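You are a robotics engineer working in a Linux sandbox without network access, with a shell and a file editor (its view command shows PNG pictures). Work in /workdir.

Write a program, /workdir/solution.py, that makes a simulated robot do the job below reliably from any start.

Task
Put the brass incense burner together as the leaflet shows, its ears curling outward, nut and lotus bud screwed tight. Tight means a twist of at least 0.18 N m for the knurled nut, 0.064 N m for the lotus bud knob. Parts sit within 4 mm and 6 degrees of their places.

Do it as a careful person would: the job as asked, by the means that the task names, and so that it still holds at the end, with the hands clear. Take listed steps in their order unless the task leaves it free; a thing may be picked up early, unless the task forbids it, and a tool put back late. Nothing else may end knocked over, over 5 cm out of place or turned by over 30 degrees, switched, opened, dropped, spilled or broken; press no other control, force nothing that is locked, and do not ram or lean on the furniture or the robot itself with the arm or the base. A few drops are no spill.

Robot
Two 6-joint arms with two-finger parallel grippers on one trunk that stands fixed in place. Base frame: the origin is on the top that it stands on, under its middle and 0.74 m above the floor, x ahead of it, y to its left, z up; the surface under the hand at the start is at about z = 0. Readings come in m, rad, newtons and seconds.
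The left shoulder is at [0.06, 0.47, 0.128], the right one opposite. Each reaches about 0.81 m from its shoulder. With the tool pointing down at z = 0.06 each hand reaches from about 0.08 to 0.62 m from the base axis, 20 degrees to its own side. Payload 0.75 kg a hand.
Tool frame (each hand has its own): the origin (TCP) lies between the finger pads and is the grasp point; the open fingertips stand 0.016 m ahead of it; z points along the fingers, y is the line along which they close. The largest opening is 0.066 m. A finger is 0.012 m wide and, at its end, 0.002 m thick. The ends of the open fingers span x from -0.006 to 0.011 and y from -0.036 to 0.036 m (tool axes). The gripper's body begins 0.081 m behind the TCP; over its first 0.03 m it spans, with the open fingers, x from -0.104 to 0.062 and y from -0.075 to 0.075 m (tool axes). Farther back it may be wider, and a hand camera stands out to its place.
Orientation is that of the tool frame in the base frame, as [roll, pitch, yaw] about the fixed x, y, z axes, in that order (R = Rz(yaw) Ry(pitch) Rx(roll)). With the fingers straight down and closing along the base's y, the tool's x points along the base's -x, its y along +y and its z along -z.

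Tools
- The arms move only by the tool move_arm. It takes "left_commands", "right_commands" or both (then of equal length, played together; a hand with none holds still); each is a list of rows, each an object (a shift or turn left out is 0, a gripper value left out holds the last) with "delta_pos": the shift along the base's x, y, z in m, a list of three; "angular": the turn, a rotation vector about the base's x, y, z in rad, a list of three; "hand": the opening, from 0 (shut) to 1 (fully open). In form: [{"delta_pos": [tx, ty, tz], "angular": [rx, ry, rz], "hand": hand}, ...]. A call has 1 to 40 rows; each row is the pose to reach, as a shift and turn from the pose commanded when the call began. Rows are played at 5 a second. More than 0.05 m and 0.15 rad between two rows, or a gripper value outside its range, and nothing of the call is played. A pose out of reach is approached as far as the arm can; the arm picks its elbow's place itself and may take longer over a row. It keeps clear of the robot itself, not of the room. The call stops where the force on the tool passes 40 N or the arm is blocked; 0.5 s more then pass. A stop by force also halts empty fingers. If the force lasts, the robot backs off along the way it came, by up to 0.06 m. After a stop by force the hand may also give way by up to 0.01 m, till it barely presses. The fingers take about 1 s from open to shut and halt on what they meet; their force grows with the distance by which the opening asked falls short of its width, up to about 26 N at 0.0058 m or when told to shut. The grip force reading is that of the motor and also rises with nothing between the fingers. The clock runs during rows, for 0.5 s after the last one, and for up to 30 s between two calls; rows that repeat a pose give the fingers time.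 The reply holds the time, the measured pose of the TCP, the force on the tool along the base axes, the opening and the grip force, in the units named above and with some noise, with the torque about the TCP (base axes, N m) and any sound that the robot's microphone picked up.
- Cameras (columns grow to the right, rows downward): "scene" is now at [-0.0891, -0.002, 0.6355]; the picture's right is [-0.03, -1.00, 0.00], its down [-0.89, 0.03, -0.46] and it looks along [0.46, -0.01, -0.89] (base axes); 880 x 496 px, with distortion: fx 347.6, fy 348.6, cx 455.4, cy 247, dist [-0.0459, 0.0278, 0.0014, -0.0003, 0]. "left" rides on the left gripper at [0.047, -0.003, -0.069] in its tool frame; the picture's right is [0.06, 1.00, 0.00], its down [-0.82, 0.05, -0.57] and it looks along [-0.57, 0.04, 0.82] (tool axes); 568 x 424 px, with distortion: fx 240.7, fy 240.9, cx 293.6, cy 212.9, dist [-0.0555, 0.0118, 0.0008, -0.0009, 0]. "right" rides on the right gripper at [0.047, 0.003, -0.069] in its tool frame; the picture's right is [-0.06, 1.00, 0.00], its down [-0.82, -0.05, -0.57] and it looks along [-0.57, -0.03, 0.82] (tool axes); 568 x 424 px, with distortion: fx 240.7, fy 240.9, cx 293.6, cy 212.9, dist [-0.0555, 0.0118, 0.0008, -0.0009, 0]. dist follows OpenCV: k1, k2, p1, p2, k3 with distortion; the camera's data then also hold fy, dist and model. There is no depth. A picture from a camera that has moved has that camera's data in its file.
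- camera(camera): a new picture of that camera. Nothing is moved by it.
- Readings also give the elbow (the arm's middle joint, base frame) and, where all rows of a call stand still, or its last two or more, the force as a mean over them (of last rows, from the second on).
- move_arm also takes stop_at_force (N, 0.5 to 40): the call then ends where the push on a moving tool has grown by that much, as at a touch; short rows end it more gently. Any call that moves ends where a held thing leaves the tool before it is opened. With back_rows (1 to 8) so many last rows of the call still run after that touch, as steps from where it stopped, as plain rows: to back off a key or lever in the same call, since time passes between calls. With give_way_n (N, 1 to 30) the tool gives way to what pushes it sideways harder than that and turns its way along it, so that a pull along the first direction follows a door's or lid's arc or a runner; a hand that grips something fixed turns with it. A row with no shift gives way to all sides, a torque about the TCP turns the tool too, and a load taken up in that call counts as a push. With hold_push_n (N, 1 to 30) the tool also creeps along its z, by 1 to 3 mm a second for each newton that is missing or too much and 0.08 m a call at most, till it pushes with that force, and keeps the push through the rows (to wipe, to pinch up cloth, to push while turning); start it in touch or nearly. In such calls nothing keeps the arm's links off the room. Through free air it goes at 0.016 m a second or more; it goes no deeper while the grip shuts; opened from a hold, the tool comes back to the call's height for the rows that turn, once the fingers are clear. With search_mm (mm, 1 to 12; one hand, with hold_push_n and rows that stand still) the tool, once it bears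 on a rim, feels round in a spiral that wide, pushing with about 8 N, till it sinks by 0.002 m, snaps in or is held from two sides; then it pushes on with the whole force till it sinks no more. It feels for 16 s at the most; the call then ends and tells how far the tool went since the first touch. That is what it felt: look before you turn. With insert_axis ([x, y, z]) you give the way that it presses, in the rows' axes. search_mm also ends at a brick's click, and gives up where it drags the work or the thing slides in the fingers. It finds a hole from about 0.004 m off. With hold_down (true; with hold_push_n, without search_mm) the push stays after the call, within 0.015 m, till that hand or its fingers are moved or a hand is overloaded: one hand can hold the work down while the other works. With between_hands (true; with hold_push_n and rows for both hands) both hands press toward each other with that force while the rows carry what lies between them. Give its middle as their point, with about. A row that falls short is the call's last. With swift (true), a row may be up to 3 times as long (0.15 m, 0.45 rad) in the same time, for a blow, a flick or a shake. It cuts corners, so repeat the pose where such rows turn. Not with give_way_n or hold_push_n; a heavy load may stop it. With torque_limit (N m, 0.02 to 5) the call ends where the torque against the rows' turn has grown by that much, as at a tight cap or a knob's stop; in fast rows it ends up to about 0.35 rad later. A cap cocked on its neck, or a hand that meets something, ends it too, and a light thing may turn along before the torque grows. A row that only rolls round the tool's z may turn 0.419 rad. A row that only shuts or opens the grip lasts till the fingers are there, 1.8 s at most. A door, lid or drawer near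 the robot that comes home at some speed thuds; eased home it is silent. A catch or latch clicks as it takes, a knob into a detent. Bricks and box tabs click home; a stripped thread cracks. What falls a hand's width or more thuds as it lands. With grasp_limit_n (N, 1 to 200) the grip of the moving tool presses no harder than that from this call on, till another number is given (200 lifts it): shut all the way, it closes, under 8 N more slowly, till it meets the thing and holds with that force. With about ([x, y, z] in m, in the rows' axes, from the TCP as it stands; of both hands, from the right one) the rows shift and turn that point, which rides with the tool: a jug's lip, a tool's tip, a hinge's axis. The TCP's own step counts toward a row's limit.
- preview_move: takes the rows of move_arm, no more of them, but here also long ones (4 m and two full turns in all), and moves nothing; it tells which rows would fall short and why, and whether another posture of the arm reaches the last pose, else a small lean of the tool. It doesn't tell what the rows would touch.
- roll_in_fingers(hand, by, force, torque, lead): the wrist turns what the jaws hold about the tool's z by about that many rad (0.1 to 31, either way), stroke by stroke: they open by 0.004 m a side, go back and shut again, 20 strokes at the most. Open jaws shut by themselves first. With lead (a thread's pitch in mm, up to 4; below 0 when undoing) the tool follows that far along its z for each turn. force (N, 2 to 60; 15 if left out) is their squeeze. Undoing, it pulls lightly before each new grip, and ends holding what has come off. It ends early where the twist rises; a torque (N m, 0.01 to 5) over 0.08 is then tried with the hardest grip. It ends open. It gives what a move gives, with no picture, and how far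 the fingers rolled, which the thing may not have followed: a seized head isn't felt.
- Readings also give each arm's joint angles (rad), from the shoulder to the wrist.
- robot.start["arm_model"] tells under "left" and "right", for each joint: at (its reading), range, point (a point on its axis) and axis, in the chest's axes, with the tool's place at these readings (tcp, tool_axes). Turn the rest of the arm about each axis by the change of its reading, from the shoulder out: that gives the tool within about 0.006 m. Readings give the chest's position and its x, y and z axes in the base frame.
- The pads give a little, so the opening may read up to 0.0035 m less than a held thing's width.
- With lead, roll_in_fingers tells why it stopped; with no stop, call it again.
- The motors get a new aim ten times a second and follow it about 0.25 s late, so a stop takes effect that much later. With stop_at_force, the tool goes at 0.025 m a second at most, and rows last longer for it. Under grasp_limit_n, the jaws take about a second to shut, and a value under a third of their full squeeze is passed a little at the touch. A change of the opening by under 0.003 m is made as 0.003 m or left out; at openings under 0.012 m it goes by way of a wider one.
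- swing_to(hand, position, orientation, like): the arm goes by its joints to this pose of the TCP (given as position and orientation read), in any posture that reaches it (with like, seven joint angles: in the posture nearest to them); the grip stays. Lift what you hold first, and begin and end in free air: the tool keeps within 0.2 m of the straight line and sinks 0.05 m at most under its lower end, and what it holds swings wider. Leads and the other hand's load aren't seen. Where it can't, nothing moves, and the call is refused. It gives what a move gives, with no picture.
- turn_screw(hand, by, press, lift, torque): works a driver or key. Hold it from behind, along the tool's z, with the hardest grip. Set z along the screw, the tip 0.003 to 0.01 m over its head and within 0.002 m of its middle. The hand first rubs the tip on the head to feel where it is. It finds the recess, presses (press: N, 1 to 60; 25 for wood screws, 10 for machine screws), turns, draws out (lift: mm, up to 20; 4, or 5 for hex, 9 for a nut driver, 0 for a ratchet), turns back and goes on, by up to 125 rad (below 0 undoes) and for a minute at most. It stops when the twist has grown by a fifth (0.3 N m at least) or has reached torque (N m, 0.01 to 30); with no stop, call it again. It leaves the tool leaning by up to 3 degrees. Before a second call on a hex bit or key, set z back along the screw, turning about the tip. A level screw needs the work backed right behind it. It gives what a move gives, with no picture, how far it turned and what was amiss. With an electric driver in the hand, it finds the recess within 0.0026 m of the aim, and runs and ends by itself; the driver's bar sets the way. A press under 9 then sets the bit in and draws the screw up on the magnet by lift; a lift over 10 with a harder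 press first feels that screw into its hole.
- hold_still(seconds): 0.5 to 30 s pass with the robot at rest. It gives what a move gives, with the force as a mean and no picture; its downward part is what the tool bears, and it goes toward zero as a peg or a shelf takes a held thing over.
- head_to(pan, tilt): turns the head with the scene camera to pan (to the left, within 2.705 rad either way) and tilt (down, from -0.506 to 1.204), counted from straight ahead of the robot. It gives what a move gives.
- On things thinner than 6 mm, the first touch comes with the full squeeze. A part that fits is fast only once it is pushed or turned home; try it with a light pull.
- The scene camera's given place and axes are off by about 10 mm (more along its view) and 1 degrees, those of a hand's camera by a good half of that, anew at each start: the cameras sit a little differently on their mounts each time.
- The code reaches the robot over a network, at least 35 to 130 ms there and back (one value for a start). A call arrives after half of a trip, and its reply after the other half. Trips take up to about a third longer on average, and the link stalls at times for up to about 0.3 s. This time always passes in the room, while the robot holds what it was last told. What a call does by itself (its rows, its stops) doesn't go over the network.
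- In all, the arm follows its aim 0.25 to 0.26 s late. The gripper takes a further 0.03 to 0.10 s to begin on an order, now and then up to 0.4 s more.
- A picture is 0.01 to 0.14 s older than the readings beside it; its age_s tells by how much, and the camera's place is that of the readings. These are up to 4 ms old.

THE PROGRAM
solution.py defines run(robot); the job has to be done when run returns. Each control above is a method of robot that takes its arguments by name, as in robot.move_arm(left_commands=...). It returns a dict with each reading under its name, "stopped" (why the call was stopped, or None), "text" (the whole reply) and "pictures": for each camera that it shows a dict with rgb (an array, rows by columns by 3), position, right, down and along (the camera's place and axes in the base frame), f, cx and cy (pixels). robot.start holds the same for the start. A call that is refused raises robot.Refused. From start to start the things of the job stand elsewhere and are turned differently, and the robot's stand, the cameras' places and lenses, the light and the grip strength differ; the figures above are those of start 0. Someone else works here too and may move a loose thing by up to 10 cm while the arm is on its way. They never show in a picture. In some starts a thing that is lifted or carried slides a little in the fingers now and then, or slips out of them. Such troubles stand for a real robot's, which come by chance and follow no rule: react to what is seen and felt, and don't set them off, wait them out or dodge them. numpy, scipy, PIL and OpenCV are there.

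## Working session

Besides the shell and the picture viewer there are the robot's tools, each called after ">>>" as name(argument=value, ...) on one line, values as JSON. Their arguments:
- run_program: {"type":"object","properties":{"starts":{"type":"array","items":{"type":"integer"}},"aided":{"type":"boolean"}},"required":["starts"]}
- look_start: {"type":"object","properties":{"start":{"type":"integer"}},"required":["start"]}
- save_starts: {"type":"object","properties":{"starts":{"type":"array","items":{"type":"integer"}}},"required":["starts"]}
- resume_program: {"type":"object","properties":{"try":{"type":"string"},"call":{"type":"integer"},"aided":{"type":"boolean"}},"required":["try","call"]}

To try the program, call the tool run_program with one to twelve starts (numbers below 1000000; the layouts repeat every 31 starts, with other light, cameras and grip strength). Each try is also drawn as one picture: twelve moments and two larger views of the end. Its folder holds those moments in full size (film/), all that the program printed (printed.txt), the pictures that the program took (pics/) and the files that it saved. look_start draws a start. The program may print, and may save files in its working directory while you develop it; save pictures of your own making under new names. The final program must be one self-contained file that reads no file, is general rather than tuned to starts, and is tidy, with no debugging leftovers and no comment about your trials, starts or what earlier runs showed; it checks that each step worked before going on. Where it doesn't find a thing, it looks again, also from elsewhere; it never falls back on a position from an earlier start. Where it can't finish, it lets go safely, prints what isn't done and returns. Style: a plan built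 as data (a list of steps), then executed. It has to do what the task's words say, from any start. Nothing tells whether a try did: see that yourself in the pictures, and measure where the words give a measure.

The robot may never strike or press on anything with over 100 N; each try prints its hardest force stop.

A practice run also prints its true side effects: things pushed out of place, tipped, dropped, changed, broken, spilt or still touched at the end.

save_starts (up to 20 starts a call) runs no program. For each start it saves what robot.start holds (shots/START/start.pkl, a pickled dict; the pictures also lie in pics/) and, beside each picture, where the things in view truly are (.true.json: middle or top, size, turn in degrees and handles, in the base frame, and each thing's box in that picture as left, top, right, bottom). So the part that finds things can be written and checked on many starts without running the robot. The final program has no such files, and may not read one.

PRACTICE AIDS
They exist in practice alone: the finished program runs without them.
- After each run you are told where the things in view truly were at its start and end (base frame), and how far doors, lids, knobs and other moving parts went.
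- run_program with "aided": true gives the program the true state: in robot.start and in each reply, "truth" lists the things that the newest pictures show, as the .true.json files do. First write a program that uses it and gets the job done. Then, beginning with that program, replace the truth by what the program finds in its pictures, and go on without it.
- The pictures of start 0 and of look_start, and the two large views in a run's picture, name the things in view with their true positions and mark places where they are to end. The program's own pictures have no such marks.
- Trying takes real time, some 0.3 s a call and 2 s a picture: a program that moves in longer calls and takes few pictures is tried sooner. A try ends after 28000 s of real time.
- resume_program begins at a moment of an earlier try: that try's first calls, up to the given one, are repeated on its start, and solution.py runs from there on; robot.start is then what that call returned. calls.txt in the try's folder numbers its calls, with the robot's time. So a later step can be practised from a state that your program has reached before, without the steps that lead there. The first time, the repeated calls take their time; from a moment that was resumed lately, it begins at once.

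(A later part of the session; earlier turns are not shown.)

View /tmp/o1.png

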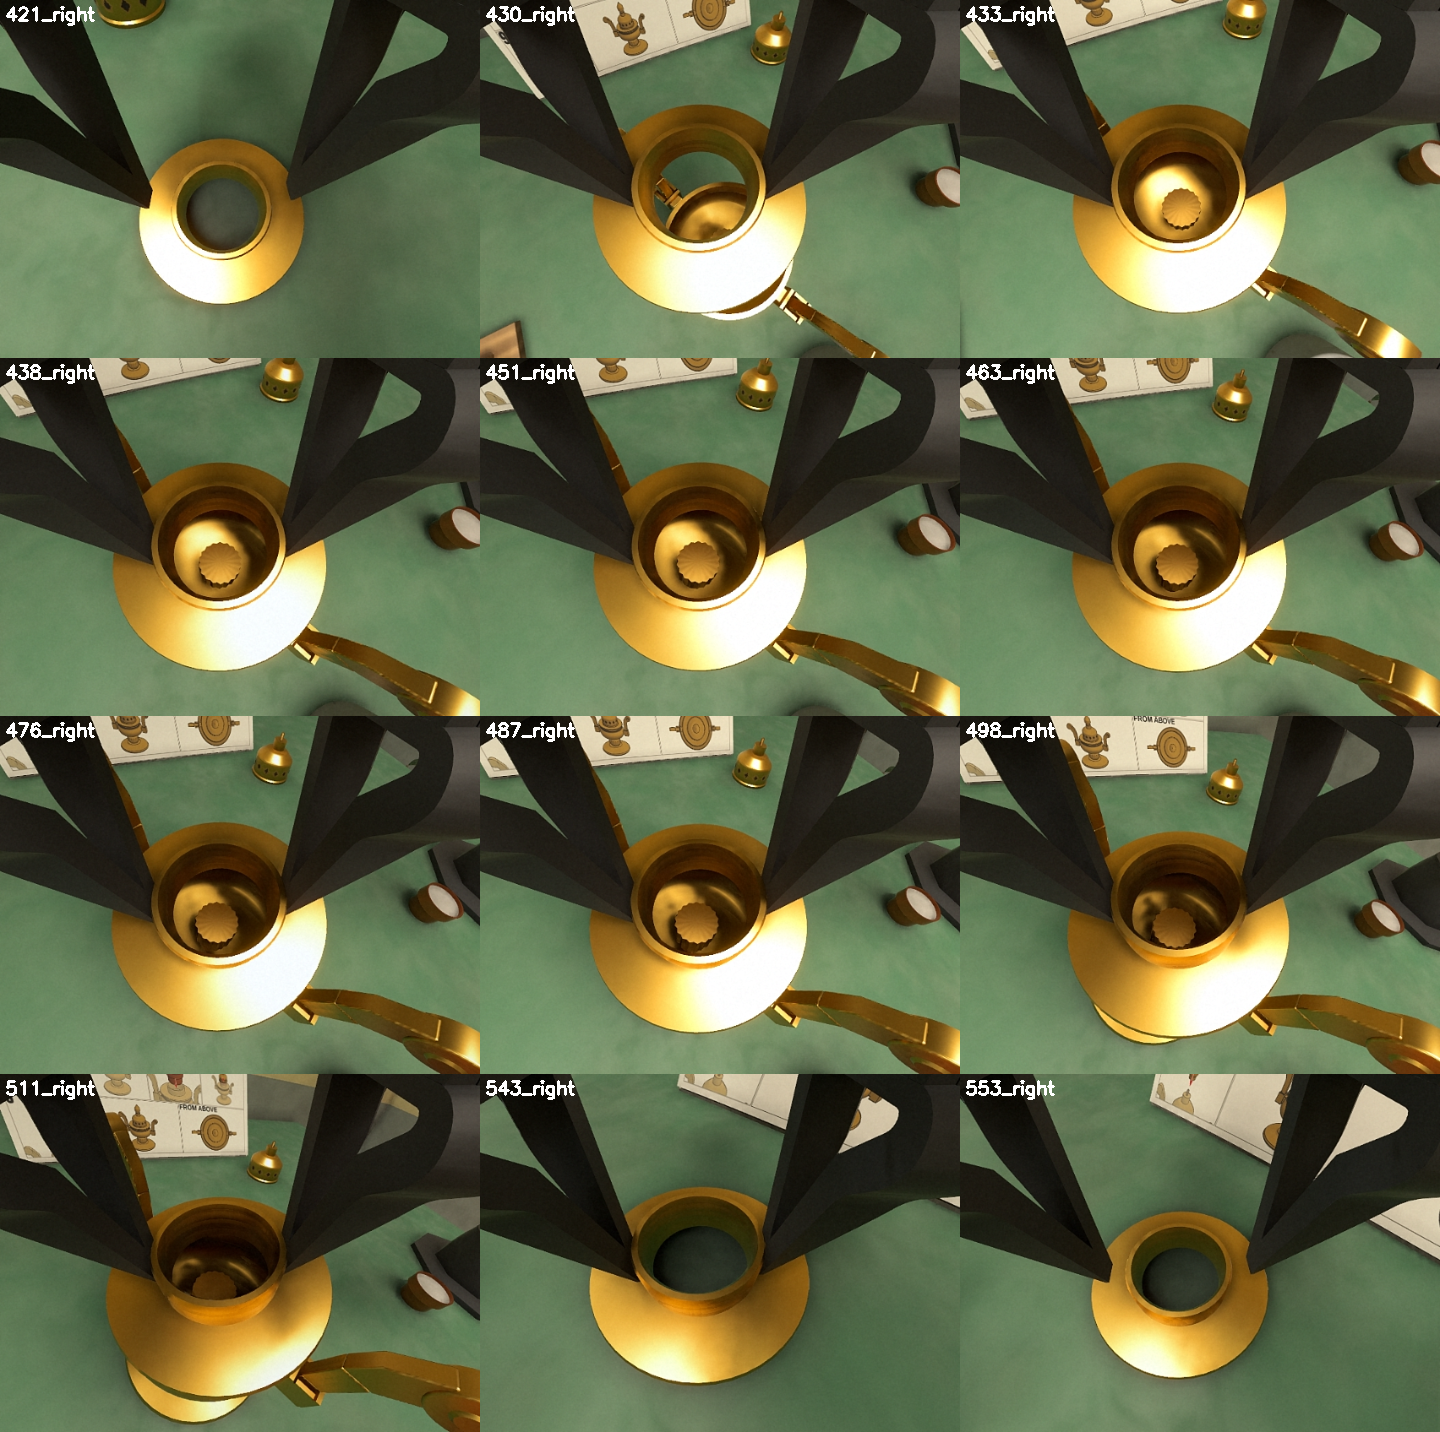

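View /tmp/o2.png

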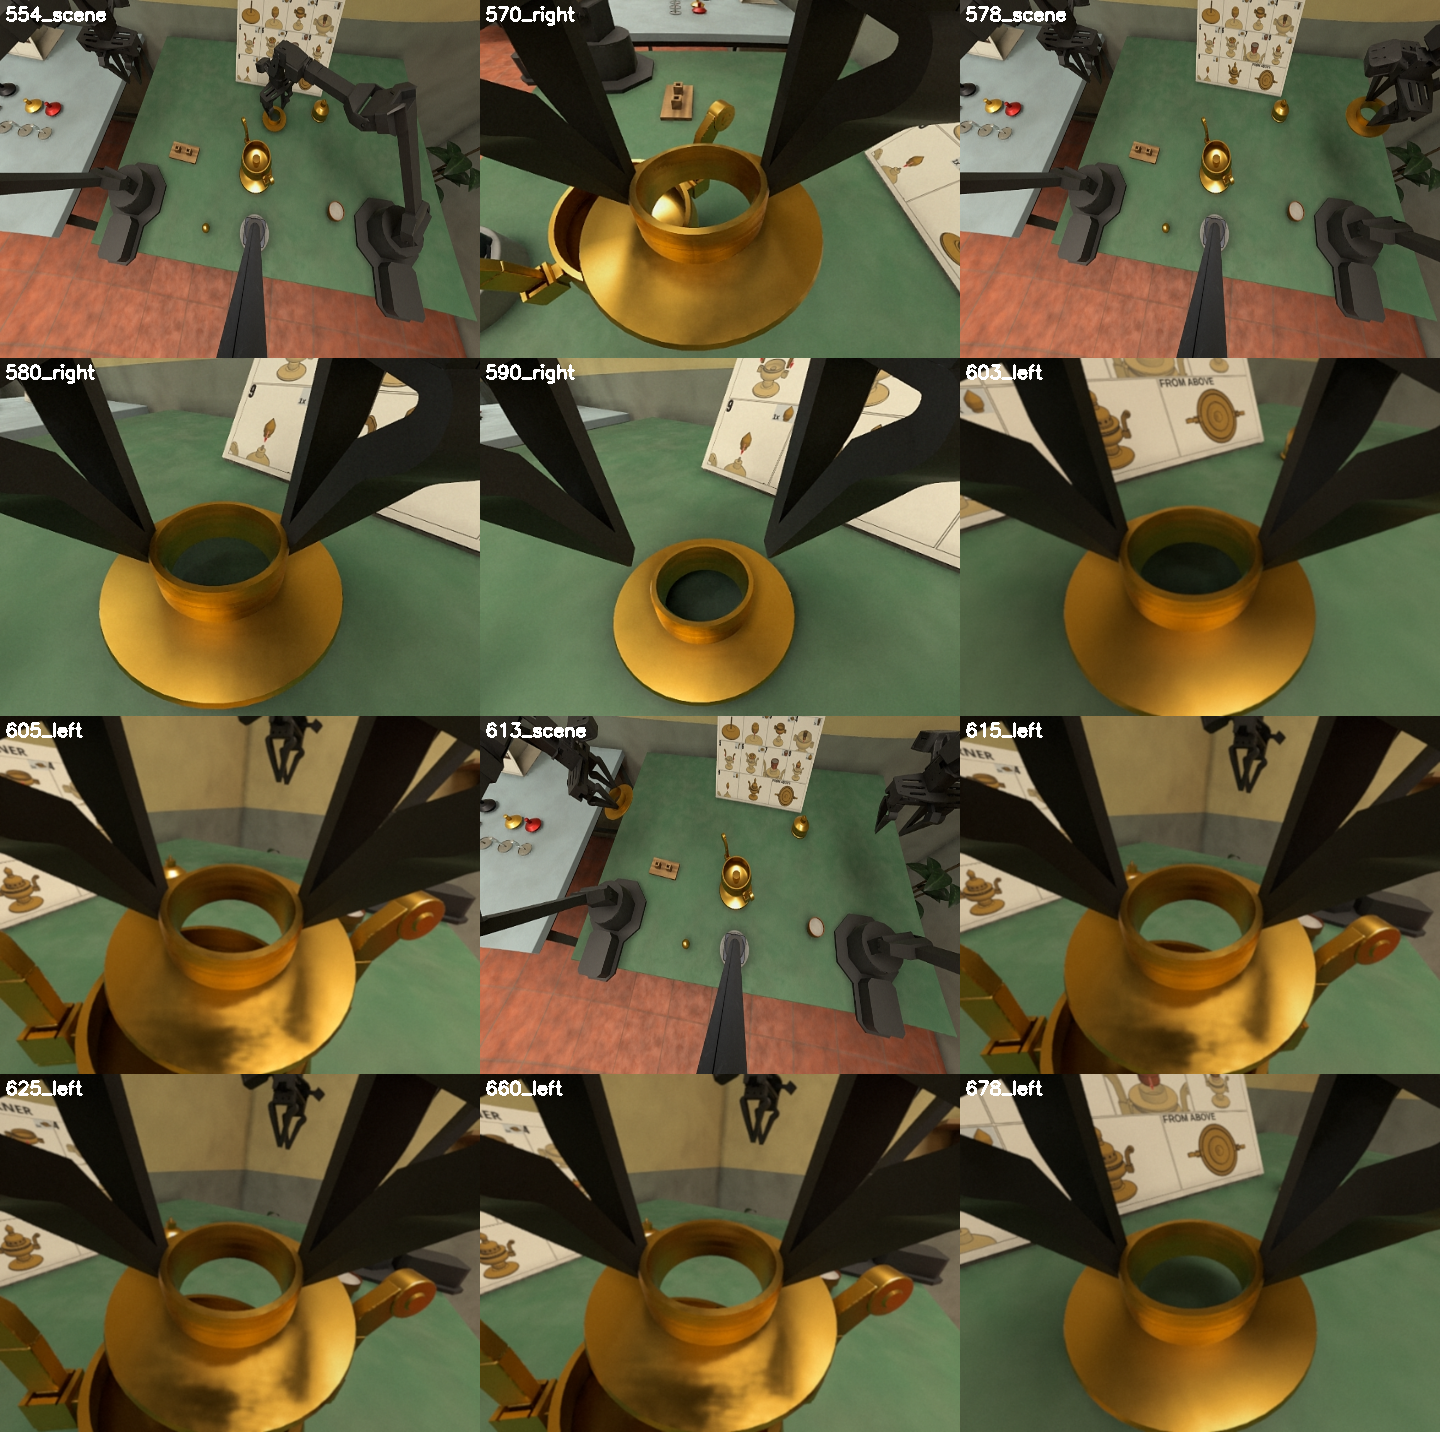

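```bash
cd /workdir; cat tools/devrig.py; cat tools/mk.sh; cat /tmp/t3.py; cat runs/038_start208/pics/438_right.json; sed -n 395,440p runs/038_start208/calls.txt | tr '\n' '|'
```

```text
# ---- dev only
import pickle as _pk, time as _time, traceback as _tb, copy as _cp
np.set_printoptions(precision=1, suppress=True, linewidth=220)
class Recorder:
    def __init__(s, robot):
        s._r = robot; s.start = robot.start; s.Refused = robot.Refused; s.log = [('start', None, robot.start)]; s.truth = {}; s.notes = []; s.states = {}; s.t = 0; s.held = set()
        s._note(robot.start)
    def _note(s, r):
        s.t = r.get('t', s.t); ears = []
        for o in r.get('truth', []):
            n = o['name'].split()[-1].replace('knob', 'bud')
            if n == 'ear': ears.append(o)
            else:
                old = s.truth.get(n); s.truth[n] = o
                if old and n not in s.held and np.linalg.norm(np.subtract(old['centre'], o['centre'])) > .012: say('JUMP', n, old['centre'], o['centre'], 'tilt', o['tilt'])
        if ears: s.truth['ears'] = ears
    def __getattr__(s, name):
        f = getattr(s._r, name)
        def call(**k):
            r = f(**k); s._note(r)
            q = dict(r)
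            if q.get('pictures'): q['pictures'] = {c: dict(p, rgb=None, png=cv2.imencode('.jpg', p['rgb'][..., ::-1], [cv2.IMWRITE_JPEG_QUALITY, 97, cv2.IMWRITE_JPEG_SAMPLING_FACTOR, cv2.IMWRITE_JPEG_SAMPLING_FACTOR_444])[1]) for c, p in q['pictures'].items()}
            s.log.append((name, k, q))
            odd = [l for l in r['text'].split('\n') if ':' not in l or l.split(':')[0].strip() in ('heard', 'stopped', 'note')]
            if name != 'camera' and (r.get('stopped') or odd): say('!!', name, r.get('stopped'), odd)
            return r
        return call
    def save(s): _pk.dump(dict(log=s.log, notes=s.notes, states=s.states), open('log.pkl', 'wb')); print('\n' * 3 + ' ' * 2000)
REC = None
def say(*a): print('[%d %.0fs]' % (len(REC.log) - 1, REC.t), *a)
def true_of(th):
    if 'ear' in th.name: return min(REC.truth.get('ears', []), key=lambda o: np.linalg.norm(o['centre'] - th.middle), default=None)
    return REC.truth.get(th.name)
def true_err(th):
    o = true_of(th)
    return '' if o is None else 'err %s tilt %d' % ((th.middle - o['centre']) * 1e3, o['tilt'])
def dump(w):
    ref = lambda p: None if p is None else getattr(p, 'name', None) or p.side
    return _cp.deepcopy(dict(P=w.belief.covariance, leaflet=w.leaflet, table=w.table, scene=w.scene_mount, head=w.head,
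        things={n: (ref(t.parent), t.local, t.inspected, t.grip and vars(t.grip), t.seated) for n, t in w.things.items()},
        arms=[({k: v for k, v in vars(a).items() if isinstance(v, (np.ndarray, float))}, a.camera.local) for a in w.arms]))
def restore(robot, S):
    w = Work(robot); w.belief.covariance, w.leaflet, w.scene_mount, w.head = S['P'], S['leaflet'], S['scene'], S['head']
    w.table = S.get('table', np.array([[1., 0, -.5]]))
    by = {**w.things, **{a.side: a for a in w.arms}, None: None}
    for n, (p, l, i, g, *z) in S['things'].items():
        w.things[n].seated = bool(z and z[0])
        t = w.things[n]; t.parent, t.local, t.inspected, t.grip = by[p], l, i, g and Grip(**g)
        if g: t.parent.load = t
    for a, (d, c) in zip(w.arms, S['arms']): vars(a).update(d); a.camera.local = c
    return w
def mark(w, tag): REC.states[tag] = (len(REC.log) - 1, dump(w)); say('== mark', tag)
def _wrap(cls, name, before=None, after=None):
    f = getattr(cls, name)
    def g(self, *a, **k):
        if before: before(self, *a, **k)
        r = f(self, *a, **k)
        if after: after(r, self, *a, **k)
        return r
    setattr(cls, name, g)
def _fit(fit, w, arm, view, th, **k):
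    d, N = w.evidence(th, fit); s = w.belief.surprise(w.sight_line(arm, th), d, N)
    REC.notes.append(dict(call=len(REC.log) - 1, name=th.name, cam=view.frame, tool=arm.frame, width=arm.width, expected=fit.expected, frame=fit.frame, q=fit.quality, n=fit.count, s=s, prior=np.linalg.inv(fit.belief),
                          hands=[(a.width, a.frame) for a in w.arms], held=bool(th.grip), world={t.name: t.frame for t in w.known()}, grips=[t.name for t in w.known() if t.grip], noise=N, d=d))
    dd = fit.departure(fit.frame)
    say('   fit %s %s q %.2f n %d s %.0f' % (arm.side[0], th.name, fit.quality, fit.count, s), dd[:3] * 1e3, np.degrees(dd[3:]))
def _look(seen, w, arm, *things, **k):
    if REC.truth and things: say('      ', ' | '.join('%s %s' % (t.name, true_err(t)) for t in things))
def trace():
    _wrap(World, 'fit', after=_fit); _wrap(World, 'look', after=_look)
    _wrap(Work, 'take', before=lambda w, th, m: say('TAKE', th.name, m.arm.side, 'pitch %.0f' % np.degrees(np.arcsin(-(m.start @ m.grip.frame)[2, 0])), 'cost %.1f' % m.cost, 'final' if m.final else 'relay'))
    _wrap(Work, 'attach', before=lambda w, arm, th, g, h: say('  gripped width %.1f' % (arm.width * 1e3), 'off', (inverse(arm.frame) @ th.frame @ h)[:3, 3] * 1e3))
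    _wrap(Work, 'attach', after=lambda r, w, a, th, *x: setattr(REC, 'held', {th.name}))
    _wrap(Work, 'slide', before=lambda w, th, m: say('SLIDE', m.arm.side, m.start[:2, 3] * 1e3, m.end[:2, 3] * 1e3, 'pitch %.0f' % np.degrees(np.arcsin(-(m.start @ m.grip.frame)[2, 0])), 'cost %.1f' % m.cost), after=lambda r, w, th, m: say('slid', th.middle * 1e3, true_err(th)))
    _wrap(World, 'post_watcher', after=lambda r, w, a, f: say('WATCHER', r and (inverse(f) @ r.camera.frame)[:3, 3] * 1e3))
    _wrap(Work, 'set_down', before=lambda w, th, f, *a: say('SET DOWN', th.name, f[:3, 3] * 1e3))
    _wrap(Work, 'fit_in', before=lambda w, st, m: say('FIT IN', st.part))
    _wrap(Work, 'lower', after=lambda r, w, arm, aim, h, lo, *a, **k: say('  lower from %.1f to %.1f: at %.1f' % (h * 1e3, lo * 1e3, r * 1e3), 'side', (arm.frame - aim)[:2, 3] * 1e3, 'F', np.array(arm.reply[arm.side + '_wrist_force'])))
    _wrap(Work, 'feel_tip', after=lambda r, w, a, s, aim: say('  felt', true_err(a.load), '|', true_err(s)))
    _wrap(World, 'inspect', after=lambda r, w, th: say('inspected', th.name, true_err(th), 'yaw %.0f' % np.degrees(heading(th.frame @ pose(rotation=about(2, np.pi / 2))) - np.pi / 2), (true_of(th) or {}).get('yaw')))
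    _wrap(World, 'pick_out', after=lambda r, w, sv, t, least: say('found', least, r, t.name, r and true_err(t)))
    _wrap(World, 'find_sockets', before=lambda w: say('SOCKETS from %.1f' % np.degrees(heading(w.things['bowl'].frame))), after=lambda r, w: say('SOCKETS to %.1f' % np.degrees(heading(w.things['bowl'].frame)), REC.truth.get('bowl', {}).get('yaw')))
    _wrap(World, 'look_in_hollows', after=lambda r, w, t: say('HOLLOW', t.name, r))
    _wrap(World, 'lose', before=lambda w, t: say('LOSE', t.name, _tb.extract_stack()[-3].name))
    _wrap(Work, 'back_out', before=lambda w: say('BACK OUT'))
    _wrap(Trouble, '__init__', before=lambda e, *a: say('TROUBLE', *a, [f.name for f in _tb.extract_stack()[-8:-2] if f.name != 'g']))
    _wrap(Work, 'fit_in', before=lambda w, st, m: mark(w, 'in ' + st.part))
    _wrap(Work, 'tighten', before=lambda w, a, st, *x: mark(w, 'tighten ' + st.part))
    _wrap(World, 'calibrate', after=lambda r, w, a: say('mount', a.side, r, (a.camera.local - a.mount)[:3, 3] * 1e3))
    _wrap(Arm, 'twist', after=lambda r, a, to, *x, **k: say('  twist', k, r, 'roll %.3f cmd %.3f' % (a.reading[5], a.backward(a.command)[5]), 'z %.1f' % (a.frame[2, 3] * 1e3), 'F', np.array(a.reply[a.side + '_wrist_force']), 'Tz %.2f' % (a.read_tool[:3, 2] @ a.reply[a.side + '_wrist_torque']), 'w %.1f' % (a.width * 1e3)))
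    _wrap(Work, 'regrip', after=lambda r, w, a, st, *x: say('  regrip', 'h %.1f' % (w.things[st.part].local[2, 3] * 1e3), 'in hand', (inverse(a.frame) @ w.things[st.part].frame)[:3, 3] * 1e3, 'w %.1f' % (a.width * 1e3), {n: (REC.truth[n]['centre'][2], REC.truth[n]['yaw']) for n in (st.part, *st.marks, 'foot') if n in REC.truth}))
def rig(robot, resume=None):
    global REC
    REC = Recorder(robot); trace()
    if resume:
        import glob
        D = _pk.load(open(sorted(glob.glob('/workdir/runs/%s*/log.pkl' % resume[0]))[0], 'rb'))
        REC.start = dict(D['log'][0][2], **{k: v for k, v in robot.start.items() if k != 'pictures'}); REC.log[0] = ('start', None, REC.start)
        return restore(REC, D['states'][resume[1]][1])
    return Work(REC)
def steps(w, first=0, last=99):
    try:
        for act, step in PLAN[first:last]:
            mark(w, act.__name__ + ' ' + step.part)
            try: w.perform(getattr(Work, act.__name__), step)
            except Trouble:
                if act.__name__ not in ('set_out', 'clear_away'): raise
        say('ALL DONE')
    except Trouble: say('GIVEN UP')
    except Exception: say('CRASH', _tb.format_exc()[-900:])
    REC.save()
    try: w.missing.clear(); w.perform(Work.finish, None); REC.camera(camera='scene')
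    except Exception: say('FINISH FAILED', _tb.format_exc()[-600:])
    REC.save()
#!/bin/sh
cd /workdir; cat src/[a-y]_*.py tools/devrig.py $1 > solution.py; python -m py_compile solution.py
def run(robot):
    steps(rig(robot))
{"position": [0.1759, 0.0427, 0.2295], "right": [0.4543, 0.8895, -0.0498], "down": [0.8504, -0.4164, 0.3216], "along": [0.2653, -0.1885, -0.9456], "f": 240.7, "cx": 293.6, "cy": 212.9, "fy": 240.9, "dist": [-0.0555, 0.0118, 0.0008, -0.0009, 0], "model": "radial", "age_s": 0.031}395 618.7 s move_arm|396 618.8 s camera|397 620.5 s move_arm|398 621.4 s move_arm|399 622.4 s move_arm|400 623.4 s move_arm|401 623.5 s camera|402 625.2 s move_arm|403 626.2 s move_arm|404 627.1 s move_arm|405 628.1 s move_arm|406 629.3 s move_arm|407 630.7 s move_arm|408 631.7 s move_arm|409 632.6 s move_arm|410 633.6 s move_arm|411 634.6 s move_arm|412 635.6 s move_arm|413 635.6 s camera|414 637.3 s move_arm|415 638.2 s move_arm|416 639.2 s move_arm|417 640.2 s move_arm|418 641.4 s move_arm|419 642.8 s move_arm|420 643.8 s move_arm|421 644.8 s move_arm|422 645.7 s move_arm|423 646.7 s move_arm|424 647.7 s move_arm|425 647.8 s camera|426 649.5 s move_arm|427 650.5 s move_arm|428 651.4 s move_arm|429 652.4 s move_arm|430 653.8 s move_arm|431 655.4 s move_arm|432 656.4 s move_arm|433 657.3 s move_arm|434 658.3 s move_arm|435 659.3 s move_arm|436 660.3 s move_arm|437 660.3 s camera|438 662.0 s move_arm|439 663.0 s move_arm|440 664.0 s move_arm|
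```

```bash
cd /workdir; cat src/h_grips.py src/f_belief.py src/g_arm.py; cat tools/lib.py
```

```text
# ---------------------------------------------------------------- how each part lies and is held

def tool_at(position, yaw, pitch=0.0):
    """The tool pointing down, or by pitch toward yaw; it closes across that direction."""
    return pose(position, about(2, yaw) @ about(1, np.pi - np.asarray(pitch)))


@dataclass
class Grip:
    """The tool's pose in a part's frame, the width that it shuts to (0 for any), and how wide it opens for that."""
    frame: np.ndarray
    width: float
    opening: float
    cost: float


def grips(point, width, pitches, yaws=(0,), depth=8, aside=2, room=26, cost=0.0, best=0):
    """Grips that put a point of the part (mm) between the pads, this far ahead of the TCP and beside it."""
    return [Grip(tool_at(np.array(point) * MM, np.radians(yaw), np.radians(pitch)) @ pose([-aside * MM, 0, -depth * MM]),
                 width * MM, min((width + room) * MM, FULL_OPENING), cost + min(abs(pitch - best) / 45, 1) ** 2)
            for yaw in yaws for pitch in pitches]


def rim_grips():
    return [replace(grip, frame=pose(rotation=about(2, np.radians(angle))) @ grip.frame)
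            for angle in (45, 68, 90, 112, 135) for grip in grips((48.1, 0, 51), 3.8, (-25, 0, 25), (90, -90), room=24)]


@dataclass(eq=False)
class Kind:
    """A sort of part. Rests are the ways it can be laid on the table, fallen those that it may only fall in,
    and makeshift those to let it go in when nothing else will do. Haze is the share by which a fit may misjudge
    its distance, swell the share by which it looks larger than its shape."""
    shape: Shape
    symmetry: int
    grips: tuple
    rests: tuple = (np.eye(4),)
    fallen: tuple = ()
    makeshift: tuple = ()
    haze: float = 0.008
    swell: float = 0.0
    rest_cost: float = 0.0

    def __post_init__(self):
        self.round = self.symmetry > 2
        self.spins = pose(rotation=about(2, np.arange(self.symmetry) * 2 * np.pi / self.symmetry))

    def yaws(self, rest, count):
        """The turns about the upright that make a difference to this way of lying."""
        return np.arange(1 if self.round and abs(rest[2, 2]) > 0.99 else count) * 2 * np.pi / count


def small_part_grips(height, width, length):
    """From above on the axis for screwing, at a slant for standing it up, and by its ends where there is no room."""
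    by_ends = pose(length / 2 * MM * UP, about(0, np.pi / 2))
    return (grips((0, 0, height), width, [0], depth=5, aside=0)
            + grips((0, 0, height), width, (-135, -112, -90, -68, -46, -40, 45, 51, 57, 68, 90, 112, 135), depth=9)
            + [replace(grip, frame=by_ends @ grip.frame) for grip in grips((0, 0, 0), length, [0], room=20, cost=3)])


def ear_grips():
    """By its faces, also when it stands on its back; or by its edges, which is all that it offers when it lies flat."""
    by_faces = [grip for yaw, cost in ((0, 0), (180, 1.5)) for grip in grips((2, 0, 38), 7.6, (-45, *LEANS), [yaw], depth=6, cost=cost)]
    by_faces += grips((3, 0, 38), 7.6, (-104, -80, -55), depth=11, aside=4, cost=4)
    blade, curl = pose([1.3 * MM, 0, 33 * MM], about(1, np.radians(7.5))), pose([24 * MM, 0, 74.4 * MM], about(1, np.radians(95)))
    return by_faces + [replace(grip, frame=at @ grip.frame) for at, width, cost in ((blade, 13.1, 5), (curl, 21.6, 8))
                       for pitch, depth in ((45, 15), (90, 13))
                       for grip in grips((0, 0, 0), width, (-pitch, pitch), (90, -90), depth, aside=4, room=20, cost=cost)]


def body_grips(height, width, depth=8):
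    """From above for carrying, and at a slant for standing it up again."""
    return grips((0, 0, height), width, LEANS, depth=depth) + grips((0, 0, height), width, (-60, -45, 60), depth=depth, cost=3)


LEANS = (-30, -15, 0, 15, 30, 45)
ON_SHOULDER = lying((32.7, 33.8), (3, 71))
KINDS = {
    "foot": Kind(FOOT, 16, grips((0, 0, 40), 8, LEANS, room=30)),
    "bowl": Kind(BOWL, 2, rim_grips(), swell=0.005),
    "stand": Kind(STAND, 2, []),
    "neck": Kind(NECK, 16, grips((0, 0, 24), 57, LEANS)),
    "lid": Kind(LID, 16, body_grips(57, 22) + grips((0, 0, 57), 22, (-92, -78, 78, 92), depth=10, cost=3), swell=0.022,
                fallen=[lying((36, 3), (32.7, 33.8)), ON_SHOULDER], makeshift=[grounded(LID, about(1, 0.4)), ON_SHOULDER]),
    "cup": Kind(CUP, 16, body_grips(32, 55), fallen=[lying((22.9, 3.7), (27.5, 22))], swell=0.02),
    "stem": Kind(STEM, 16, body_grips(18, 50.4, 5), fallen=[lying((25.2, 14), (25.2, 22))], swell=0.023),
    "nut": Kind(NUT, 16, small_part_grips(28.5, 26.6, 39), [lying((13.3, 0), (13.3, 39)), np.eye(4)], [upside_down(39)], haze=0.02),
    "bud": Kind(BUD, 16, small_part_grips(18.5, 27, 41), [lying((13.3, 0), (13.3, 42)), np.eye(4)],
                fallen=[lying((13.2, 24.2), (1.5, 42.2))], haze=0.06, swell=0.01),
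    "ear": Kind(EAR, 1, ear_grips(), [flat(1), flat(-1), *[grounded(EAR, about(1, tilt)) for tilt in np.radians([68, -104])]],
                haze=0.015, rest_cost=12),
}


class Thing(Body):
    """A part, or the ears' stand: its parent is what it sits on, or the arm that holds it.
    Its hollows are the seats that it may have dropped into, each a support and a pose on that."""

    def __init__(self, belief, name):
        super().__init__(belief)
        self.name, self.kind = name, KINDS[name.split()[-1]]
        self.shape, self.grip, self.failed = self.kind.shape, None, []
        self.inspected, self.seated, self.hollows = True, False, []

    @property
    def middle(self):
        return place(self.frame, self.shape.middle)

    @property
    def solid(self):
        return self.shape.at(self.frame)

    @property
    def root(self):
        return self.parent.root if isinstance(self.parent, Thing) else self

    @property
    def on_burner(self):
        return self.parent is not None and self.root.name == "foot" and not self.grip

    @property
    def adrift(self):
        """Whether it is the nut, and lies loose in the bowl."""
        return self.name == "nut" and isinstance(self.parent, Thing) and self.parent.name == "bowl"

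    @property
    def freedom(self):
        """How it may have moved unseen."""
        if self.grip:
            return spread([2.5, 1, 3], [3, 5, 3])
        if self.parent:
            return spread(1.5, [1.5, 1.5, 3])
        return spread([5, 5, 0.5], [0.3, 0.3, 6])

    def lay(self, frame, shift, rotation):
        self.put(None, frame, spread([shift, shift, 0.3], [0.2, 0.2, rotation]))

# ---------------------------------------------------------------- what is known, and how well

def cross_matrix(a):
    return np.cross(np.eye(3), a)


class Belief:
    """One Kalman filter over the errors of both arms, their cameras and all things."""

    def __init__(self):
        self.covariance, self.members = np.zeros((0, 0)), []

    def enrol(self, member, covariance):
        first = len(self.covariance)
        self.covariance = block_diag(self.covariance, covariance)
        self.members.append(member)
        return slice(first, len(self.covariance))

    def columns(self, slot, slope):
        out = np.zeros((6, len(self.covariance)))
        out[:, slot] = slope
        return out

    def loosen(self, slot, covariance, keep=1.0):
        """Keeps a share of what is known about these errors, and adds new doubt."""
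        self.covariance[slot] *= keep
        self.covariance[:, slot] *= keep
        self.covariance[slot, slot] += covariance

    def doubt(self, slope):
        return slope @ self.covariance @ slope.T

    def surprise(self, slope, departure, noise):
        return departure @ np.linalg.solve(self.doubt(slope) + noise, departure)

    def update(self, slope, departure, noise):
        gain = self.covariance @ slope.T @ np.linalg.inv(self.doubt(slope) + noise)
        self.covariance -= gain @ slope @ self.covariance
        self.covariance = (self.covariance + self.covariance.T) / 2
        for member in self.members:
            member.correct(gain[member.slot] @ departure)


class Body:
    """Something with an uncertain pose that rides on a parent: an arm, another body, or None for the table."""

    def __init__(self, belief):
        self.belief, self.slot = belief, belief.enrol(self, np.zeros((6, 6)))
        self.parent = self.local = None

    def put(self, parent, local, covariance):
        self.parent, self.local = parent, local
        self.belief.loosen(self.slot, covariance, keep=0)

    @property
    def ground(self):
        return self.parent.frame if self.parent else np.eye(4)

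    @property
    def frame(self):
        return self.ground @ self.local

    @property
    def pivot(self):
        return np.zeros(3) if isinstance(self.parent, Arm) else self.local[:3, 3]

    def own_slope(self, point):
        axes, lever = self.ground[:3, :3], point - place(self.ground, self.pivot)
        return np.block([[axes, -cross_matrix(lever) @ axes], [0 * axes, axes]])

    def slope(self, point):
        """How all errors shift a point that rides with the body, and turn it."""
        return self.belief.columns(self.slot, self.own_slope(point)) + (self.parent.slope(point) if self.parent else 0)

    def correct(self, change):
        if self.local is not None:
            self.local = shifted(turned(self.local, change[3:], self.pivot), change[:3])

# ---------------------------------------------------------------- the arms

UPPER_ARM, FOREARM, HAND, ELBOW_OFFSET = 0.30588, 0.2999, 0.1997, 0.196
JOINT_LOW = np.array([-3.0, -1.7, 0.42, -2.7, 0.25, -2.95])
JOINT_HIGH = np.array([3.0, 1.2, 2.92, 2.7, 2.1, 2.95])
JOINT_SAG = np.array([0, 23, 6, 0, 2, 0]) * 1e-3
JOINT_PLAY = np.array([4, 21, 10, 4, 6, 4]) * 1e-3
JOINT_DOUBT = np.r_[[25] * 6, 15, 15, 20, [4] * 6] * 1e-3
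FULL_OPENING = 0.066


def between(a, b, shares):
    """Poses on the straight way from a to b."""
    vector = turn_vector(b[:3, :3] @ a[:3, :3].T)
    return np.array([pose(a[:3, 3] + share * (b - a)[:3, 3], turn(share * vector) @ a[:3, :3]) for share in shares])


def gap(a, b):
    """The distance and the angle between two poses."""
    return np.linalg.norm((a - b)[:3, 3]), np.linalg.norm(turn_vector(a[:3, :3] @ b[:3, :3].T))


class Arm:
    """One arm: its kinematics, and moves that allow for the friction and sag of its soft joints."""

    def __init__(self, robot, side, belief):
        self.robot, self.side, self.belief = robot, side, belief
        self.shoulder = place(ARM_BASES[side], [0, 0, 0.128])
        self.errors, self.slot = np.zeros(15), belief.enrol(self, np.diag(JOINT_DOUBT ** 2))
        self.sag, self.play, self.way = JOINT_SAG.copy(), JOINT_PLAY.copy(), np.zeros(6)
        self.friction_doubt = np.array([np.diag([0.012, 0.3 * play]) ** 2 for play in JOINT_PLAY])
        self.reading = self.load = None
        self.read(robot.start)
        self.command, self.learnt_at = self.forward(self.reading - self.sag), self.reading
        self.mount = inverse(self.read_tool) @ camera_pose(robot.start["pictures"][side])
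        self.camera = Body(belief)
        self.camera.put(self, self.mount, spread(5, 0.5))

    def links(self, q):
        """The frames at the six joints; the last is the tool's."""
        frame, out = pose(self.shoulder), []
        upper = UPPER_ARM * about(1, ELBOW_OFFSET)[:, 2]
        for k, (axis, length) in enumerate([(2, 0 * UP), (1, 0 * UP), (1, upper), (2, FOREARM * UP), (1, 0 * UP), (2, HAND * UP)]):
            frame = frame @ pose(length, about(axis, q[..., k]))
            out.append(frame)
        return out

    def forward(self, q):
        return self.links(q)[-1]

    def backward(self, frames):
        """Joint angles for tool poses, with the elbow up and the wrist bent down."""
        wrist = place(frames, [0, 0, -HAND]) - self.shoulder
        cosine = ((wrist ** 2).sum(-1) - UPPER_ARM ** 2 - FOREARM ** 2) / (2 * UPPER_ARM * FOREARM)
        bend = np.arccos(np.clip(cosine, -1, 1))
        waist = np.arctan2(wrist[..., 1], wrist[..., 0])
        lean = (np.arctan2(np.hypot(wrist[..., 0], wrist[..., 1]), wrist[..., 2])
                - np.arctan2(FOREARM * np.sin(bend), UPPER_ARM + FOREARM * np.cos(bend)))
        rest = np.swapaxes(about(2, waist) @ about(1, lean + bend), -1, -2) @ frames[..., :3, :3]
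        return np.stack([waist, lean - ELBOW_OFFSET, bend + ELBOW_OFFSET, np.arctan2(rest[..., 1, 2], rest[..., 0, 2]),
                         np.arccos(np.clip(rest[..., 2, 2], -1, 1)), np.arctan2(rest[..., 2, 1], -rest[..., 2, 0])], -1)

    def reaches(self, postures):
        """Whether postures keep within the joints' limits, or at least go no farther out than the present one."""
        low, high = np.minimum(JOINT_LOW - 0.12, self.posture - 0.01), np.maximum(JOINT_HIGH + 0.08, self.posture + 0.01)
        return bool(((postures > low) & (postures < high)).all())

    def error_terms(self, q):
        """How the true joint angles depart from the read ones: by fixed offsets, by flexing, and by a local rest."""
        links = self.links(q)
        flex = np.zeros((6, 3))
        for k, joint in enumerate((1, 2, 4)):
            flex[joint, k] = np.cross(place(links[5], [0, 0, -0.1]) - links[joint][:3, 3], -UP) @ links[joint][:3, 1]
        return np.c_[np.eye(6), flex / [0.5, 0.3, 0.1], np.eye(6)]

    def slope(self, point):
        """How all errors shift a point that rides with the tool, and turn it."""
        axes = [(frame[:3, axis], frame[:3, 3]) for frame, axis in zip(self.links(self.posture), (2, 1, 1, 2, 1, 2))]
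        by_joint = np.array([np.r_[np.cross(axis, point - at), axis] for axis, at in axes]).T
        return self.belief.columns(self.slot, by_joint @ self.error_terms(self.reading))

    def correct(self, change):
        self.errors = self.errors + change

    def unsettle(self, keep, first=9):
        """Forgets a share of the local errors, as after a move or a change of load; or, from the first on, of all."""
        self.errors[first:] *= keep
        doubt = np.diag(JOINT_DOUBT[first:] ** 2) * (1 - keep ** 2)
        self.belief.loosen(slice(self.slot.start + first, self.slot.stop), doubt, keep)

    @property
    def posture(self):
        return self.reading + self.error_terms(self.reading) @ self.errors

    @property
    def frame(self):
        return self.forward(self.posture)

    def note(self, read_tool):
        before, self.read_tool, self.reading = self.reading, read_tool, self.backward(read_tool)
        if before is not None:
            self.unsettle(np.exp(-np.linalg.norm(self.reading - before) / 1.5))

    def read(self, reply):
        self.note(pose(reply[self.side + "_position"], Rotation.from_euler("xyz", reply[self.side + "_orientation"]).as_matrix()))
        self.width, self.reply = reply[self.side + "_gripper_width"], reply

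    def view(self, stuff="parts"):
        picture = self.robot.camera(camera=self.side)["pictures"][self.side]
        self.note(camera_pose(picture) @ inverse(self.mount))
        return View(picture, self.camera.frame, stuff, None if stuff == "robot" else fingers(self.width).at(self.frame))

    def restate(self):
        """Gives the command anew as a whole pose. Rows only shift it, so this is how it gets known exactly."""
        command = self.forward(self.reading - self.sag)
        with suppress(self.robot.Refused):
            self.read(self.robot.swing_to(hand=self.side, position=command[:3, 3].tolist(),
                                          orientation=Rotation.from_matrix(command[:3, :3]).as_euler("xyz").tolist(),
                                          like=list(self.reply[self.side + "_joint angles"])))
            self.command = command

    def send(self, frames, opening=None, **options):
        """Plays commanded poses as rows. Tells whether all of them ran."""
        hand = {} if opening is None else {"hand": float(np.clip(opening / FULL_OPENING, 0, 1))}
        for first in range(0, len(frames), 40):
            rows, vector = [], np.zeros(3)
            for frame in frames[first:first + 40]:
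                short = turn_vector(frame[:3, :3] @ self.command[:3, :3].T)
                vector = min(short, short - 2 * np.pi * unit(short), key=lambda other: np.linalg.norm(other - vector))
                rows.append({"delta_pos": (frame - self.command)[:3, 3].tolist(), "angular": vector.tolist(), **hand})
            self.read(self.robot.move_arm(**{self.side + "_commands": rows}, **options))
            self.command = frames[first + len(rows) - 1]
            if self.reply["stopped"] or "out of reach" in self.reply["text"]:
                stopped, self.command = self.reply, self.read_tool
                self.restate()
                self.reply = stopped
                return False
        return True

    def follow(self, postures, opening=None, free=True):
        """Goes through true postures, each joint commanded as far past its goal as its friction holds it back."""
        last, commands, moved = self.reading, [self.backward(self.command)], np.zeros(6, bool)
        for posture in postures:
            goal = posture - self.error_terms(posture) @ self.errors
            moving = abs(goal - last) > 0.001
            self.way = np.where(moving, np.sign(goal - last), self.way)
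            last, moved = np.where(moving, goal, last), moved | moving
            commands.append(np.where(moving, goal - self.sag + self.way * self.play, commands[-1]))
        frames = []
        for a, b in zip(commands, commands[1:]):
            distance, angle = gap(self.forward(a), self.forward(b))
            frames += list(self.forward(np.linspace(a, b, int(max(distance / 0.04, angle / 0.125)) + 2)[1:]))
        if not self.send(frames + frames[-1:], opening):
            raise Trouble(f"the {self.side} arm was stopped: {self.reply['stopped'] or 'out of reach'}")
        if free:
            self.learn_friction(self.reading - last, moved * self.way)

    def learn_friction(self, miss, way):
        """A small Kalman filter per joint for its sag and for the half width of its friction."""
        travel, self.learnt_at = np.linalg.norm(self.reading - self.learnt_at), self.reading
        self.friction_doubt[:, 0, 0] += (0.3 * JOINT_PLAY + 0.002) ** 2 * (min(travel, 1) + 0.03)
        self.friction_doubt[:, 1, 1] += (0.1 * JOINT_PLAY) ** 2 * (min(travel, 1) + 0.03)
        slope = np.c_[abs(way), -way]
        shared = np.einsum("jab,jb->ja", self.friction_doubt, slope)
        gain = shared / ((shared * slope).sum(1) + 0.002 ** 2)[:, None]
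        self.friction_doubt -= gain[:, :, None] * shared[:, None]
        self.sag, self.play = self.sag + gain[:, 0] * miss, np.maximum(self.play + gain[:, 1] * miss, 0)

    def line(self, goal, step=0.02, opening=None, free=True):
        """Moves the tool straight to a pose, by rows of this length."""
        distance, angle = gap(self.frame, goal)
        count = int(max(distance / step, angle / 0.1)) + 1
        postures = self.backward(between(self.frame, goal, np.arange(1, count + 1) / count))
        if not self.reaches(postures):
            raise Trouble(f"the {self.side} arm does not reach there")
        self.follow(postures, opening, free)

    def settle(self, goal, within=MM, step=0.02):
        """Moves to a pose in free air, and corrects until the tool is over it."""
        for _ in range(4):
            self.line(goal, step)
            if np.linalg.norm((self.frame - goal)[:3, 3] * [1, 1, 0.4]) < within:
                return

    def open_to(self, opening, **options):
        """Works the fingers. A stop halts them half way but also eases the arm, so the order is then given again."""
        if not any(self.send([self.command] * 2, opening, **options) for _ in range(3)):
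            raise Trouble(f"the {self.side} fingers were stopped")

    def ease(self):
        """Takes back whatever push the command still holds, so that the arm stays put when it lets go."""
        self.send([self.forward(self.reading - self.sag)] * 2)

    def twist(self, to, step=0.4, **options):
        """Rolls the wrist to an angle. Tells whether it got there."""
        by = to - self.backward(self.command)[5]
        return self.send(self.command @ pose(rotation=about(2, np.linspace(0, by, int(abs(by) / step) + 2)[1:])), **options)
import glob,pickle,sys,json,time
sys.path.insert(0,'/workdir/tools')
for f in sorted(glob.glob('/workdir/src/[a-y]_*.py')): exec(compile(open(f).read(),f,'exec'))
from mos import mosaic
from scipy.spatial.transform import Rotation as Rot
np.set_printoptions(precision=2,suppress=True,linewidth=200)
def tcp_of(r,h): return pose(r[h+'_position'],Rot.from_euler('xyz',r[h+'_orientation']).as_matrix())
def true_pose(o):
    n=o['name'].split()[-1]; c=np.array(o['centre']); H=o['size'][2]; R=about(2,np.radians(o['yaw']))
    if o['tilt']>80 and n in('nut','knob'): R=R@about(1,-np.pi/2)
    return pose(c-R[:,2]*H/2,R)
def draw(v,uvs,zoom=3,pad=14,box=None,text=None,flip=True,gamma=.8):
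    A=np.concatenate(uvs)
    x0,y0=np.clip(A.min(0)-pad,0,v.size-20).astype(int); x1,y1=np.clip(A.max(0)+pad,[x0+20,y0+20],v.size).astype(int)
    if box: x0,y0,x1,y1=box
    if zoom>20: zoom=zoom/max(x1-x0,y1-y0)
    im=cv2.resize((255*(v.rgb[y0:y1,x0:x1]/255.)**gamma).astype(np.uint8),None,fx=zoom,fy=zoom,interpolation=cv2.INTER_CUBIC)
    for uv,col in zip(uvs,[(0,255,255),(255,0,255),(255,255,255),(255,0,0),(0,0,255)]*9):
        for u in uv:
            if abs(u).max()<3000: cv2.circle(im,tuple((((u-[x0,y0]+.5)*zoom-.5)*16).round().astype(int).tolist()),16,col,-1,cv2.LINE_AA,4)
    if flip: im=im[::-1,::-1].copy()
    if text: cv2.putText(im,text,(2,12),0,.42,(255,255,255))
    return im
def dots(f):
    X,T,o=f.edges(f.frame); uv=f.view.pixels(place(f.frame,X)); k=f.view.is_open(uv)>0
    return [uv[o&k],uv[~o&k]] if k.any() else [uv]
def finger_hulls(w):
    P=np.array([(8.7,-.3,16.5),(-.8,-.85,15.2),(-17,3.55,-30),(17,18,-25),(22,28,-50),(-25,6,-55),(-25,30,-55)])*MM+[0,w/2,0]
    return [P*[1,s,1] for s in(1,-1)]
def load(run):
    D=pickle.load(open(sorted(glob.glob(f'/workdir/runs/{run}*/log.pkl'))[0],'rb'))
    return D
def pic_of(r,c=None):
    p=r['pictures'][c or list(r['pictures'])[0]]
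    return p if p.get('rgb') is not None else dict(p,rgb=cv2.imdecode(p['png'],1)[...,::-1].copy())
def scatter(x,y,c=None,title='',size=(250,230)):
    im=np.full((size[1],size[0],3),255,np.uint8); x,y=np.asarray(x,float),np.asarray(y,float)
    c=np.zeros(len(x)) if c is None else np.asarray(c,float); col=cv2.applyColorMap((255*(c-c.min())/(np.ptp(c)+1e-9)).astype(np.uint8),cv2.COLORMAP_JET)[:,0]
    f=lambda v,V,n:int(8+(n-30)*(v-V.min())/(np.ptp(V)+1e-9))
    cv2.line(im,(f(0,x,size[0]),0),(f(0,x,size[0]),999),(200,200,200)); cv2.line(im,(0,size[1]-f(0,y,size[1])),(999,size[1]-f(0,y,size[1])),(200,200,200))
    for a,b,k in zip(x,y,col): cv2.circle(im,(f(a,x,size[0]),size[1]-f(b,y,size[1])),2,k.tolist(),-1)
    cv2.putText(im,'%s x%.3g:%.3g y%.3g:%.3g'%(title,x.min(),x.max(),y.min(),y.max()),(1,10),0,.36,(0,0,0)); cv2.rectangle(im,(0,0),(size[0]-1,size[1]-1),0)
    return im
def state_of(run,tag):
    D=load(run); g=dict(globals()); exec(open('/workdir/tools/devrig.py').read(),g)
    class R: start=D['log'][0][2]
    return g['restore'](R,D['states'][tag][1]),D
LARGE_TO_SMALL=LARGE+SMALL
```

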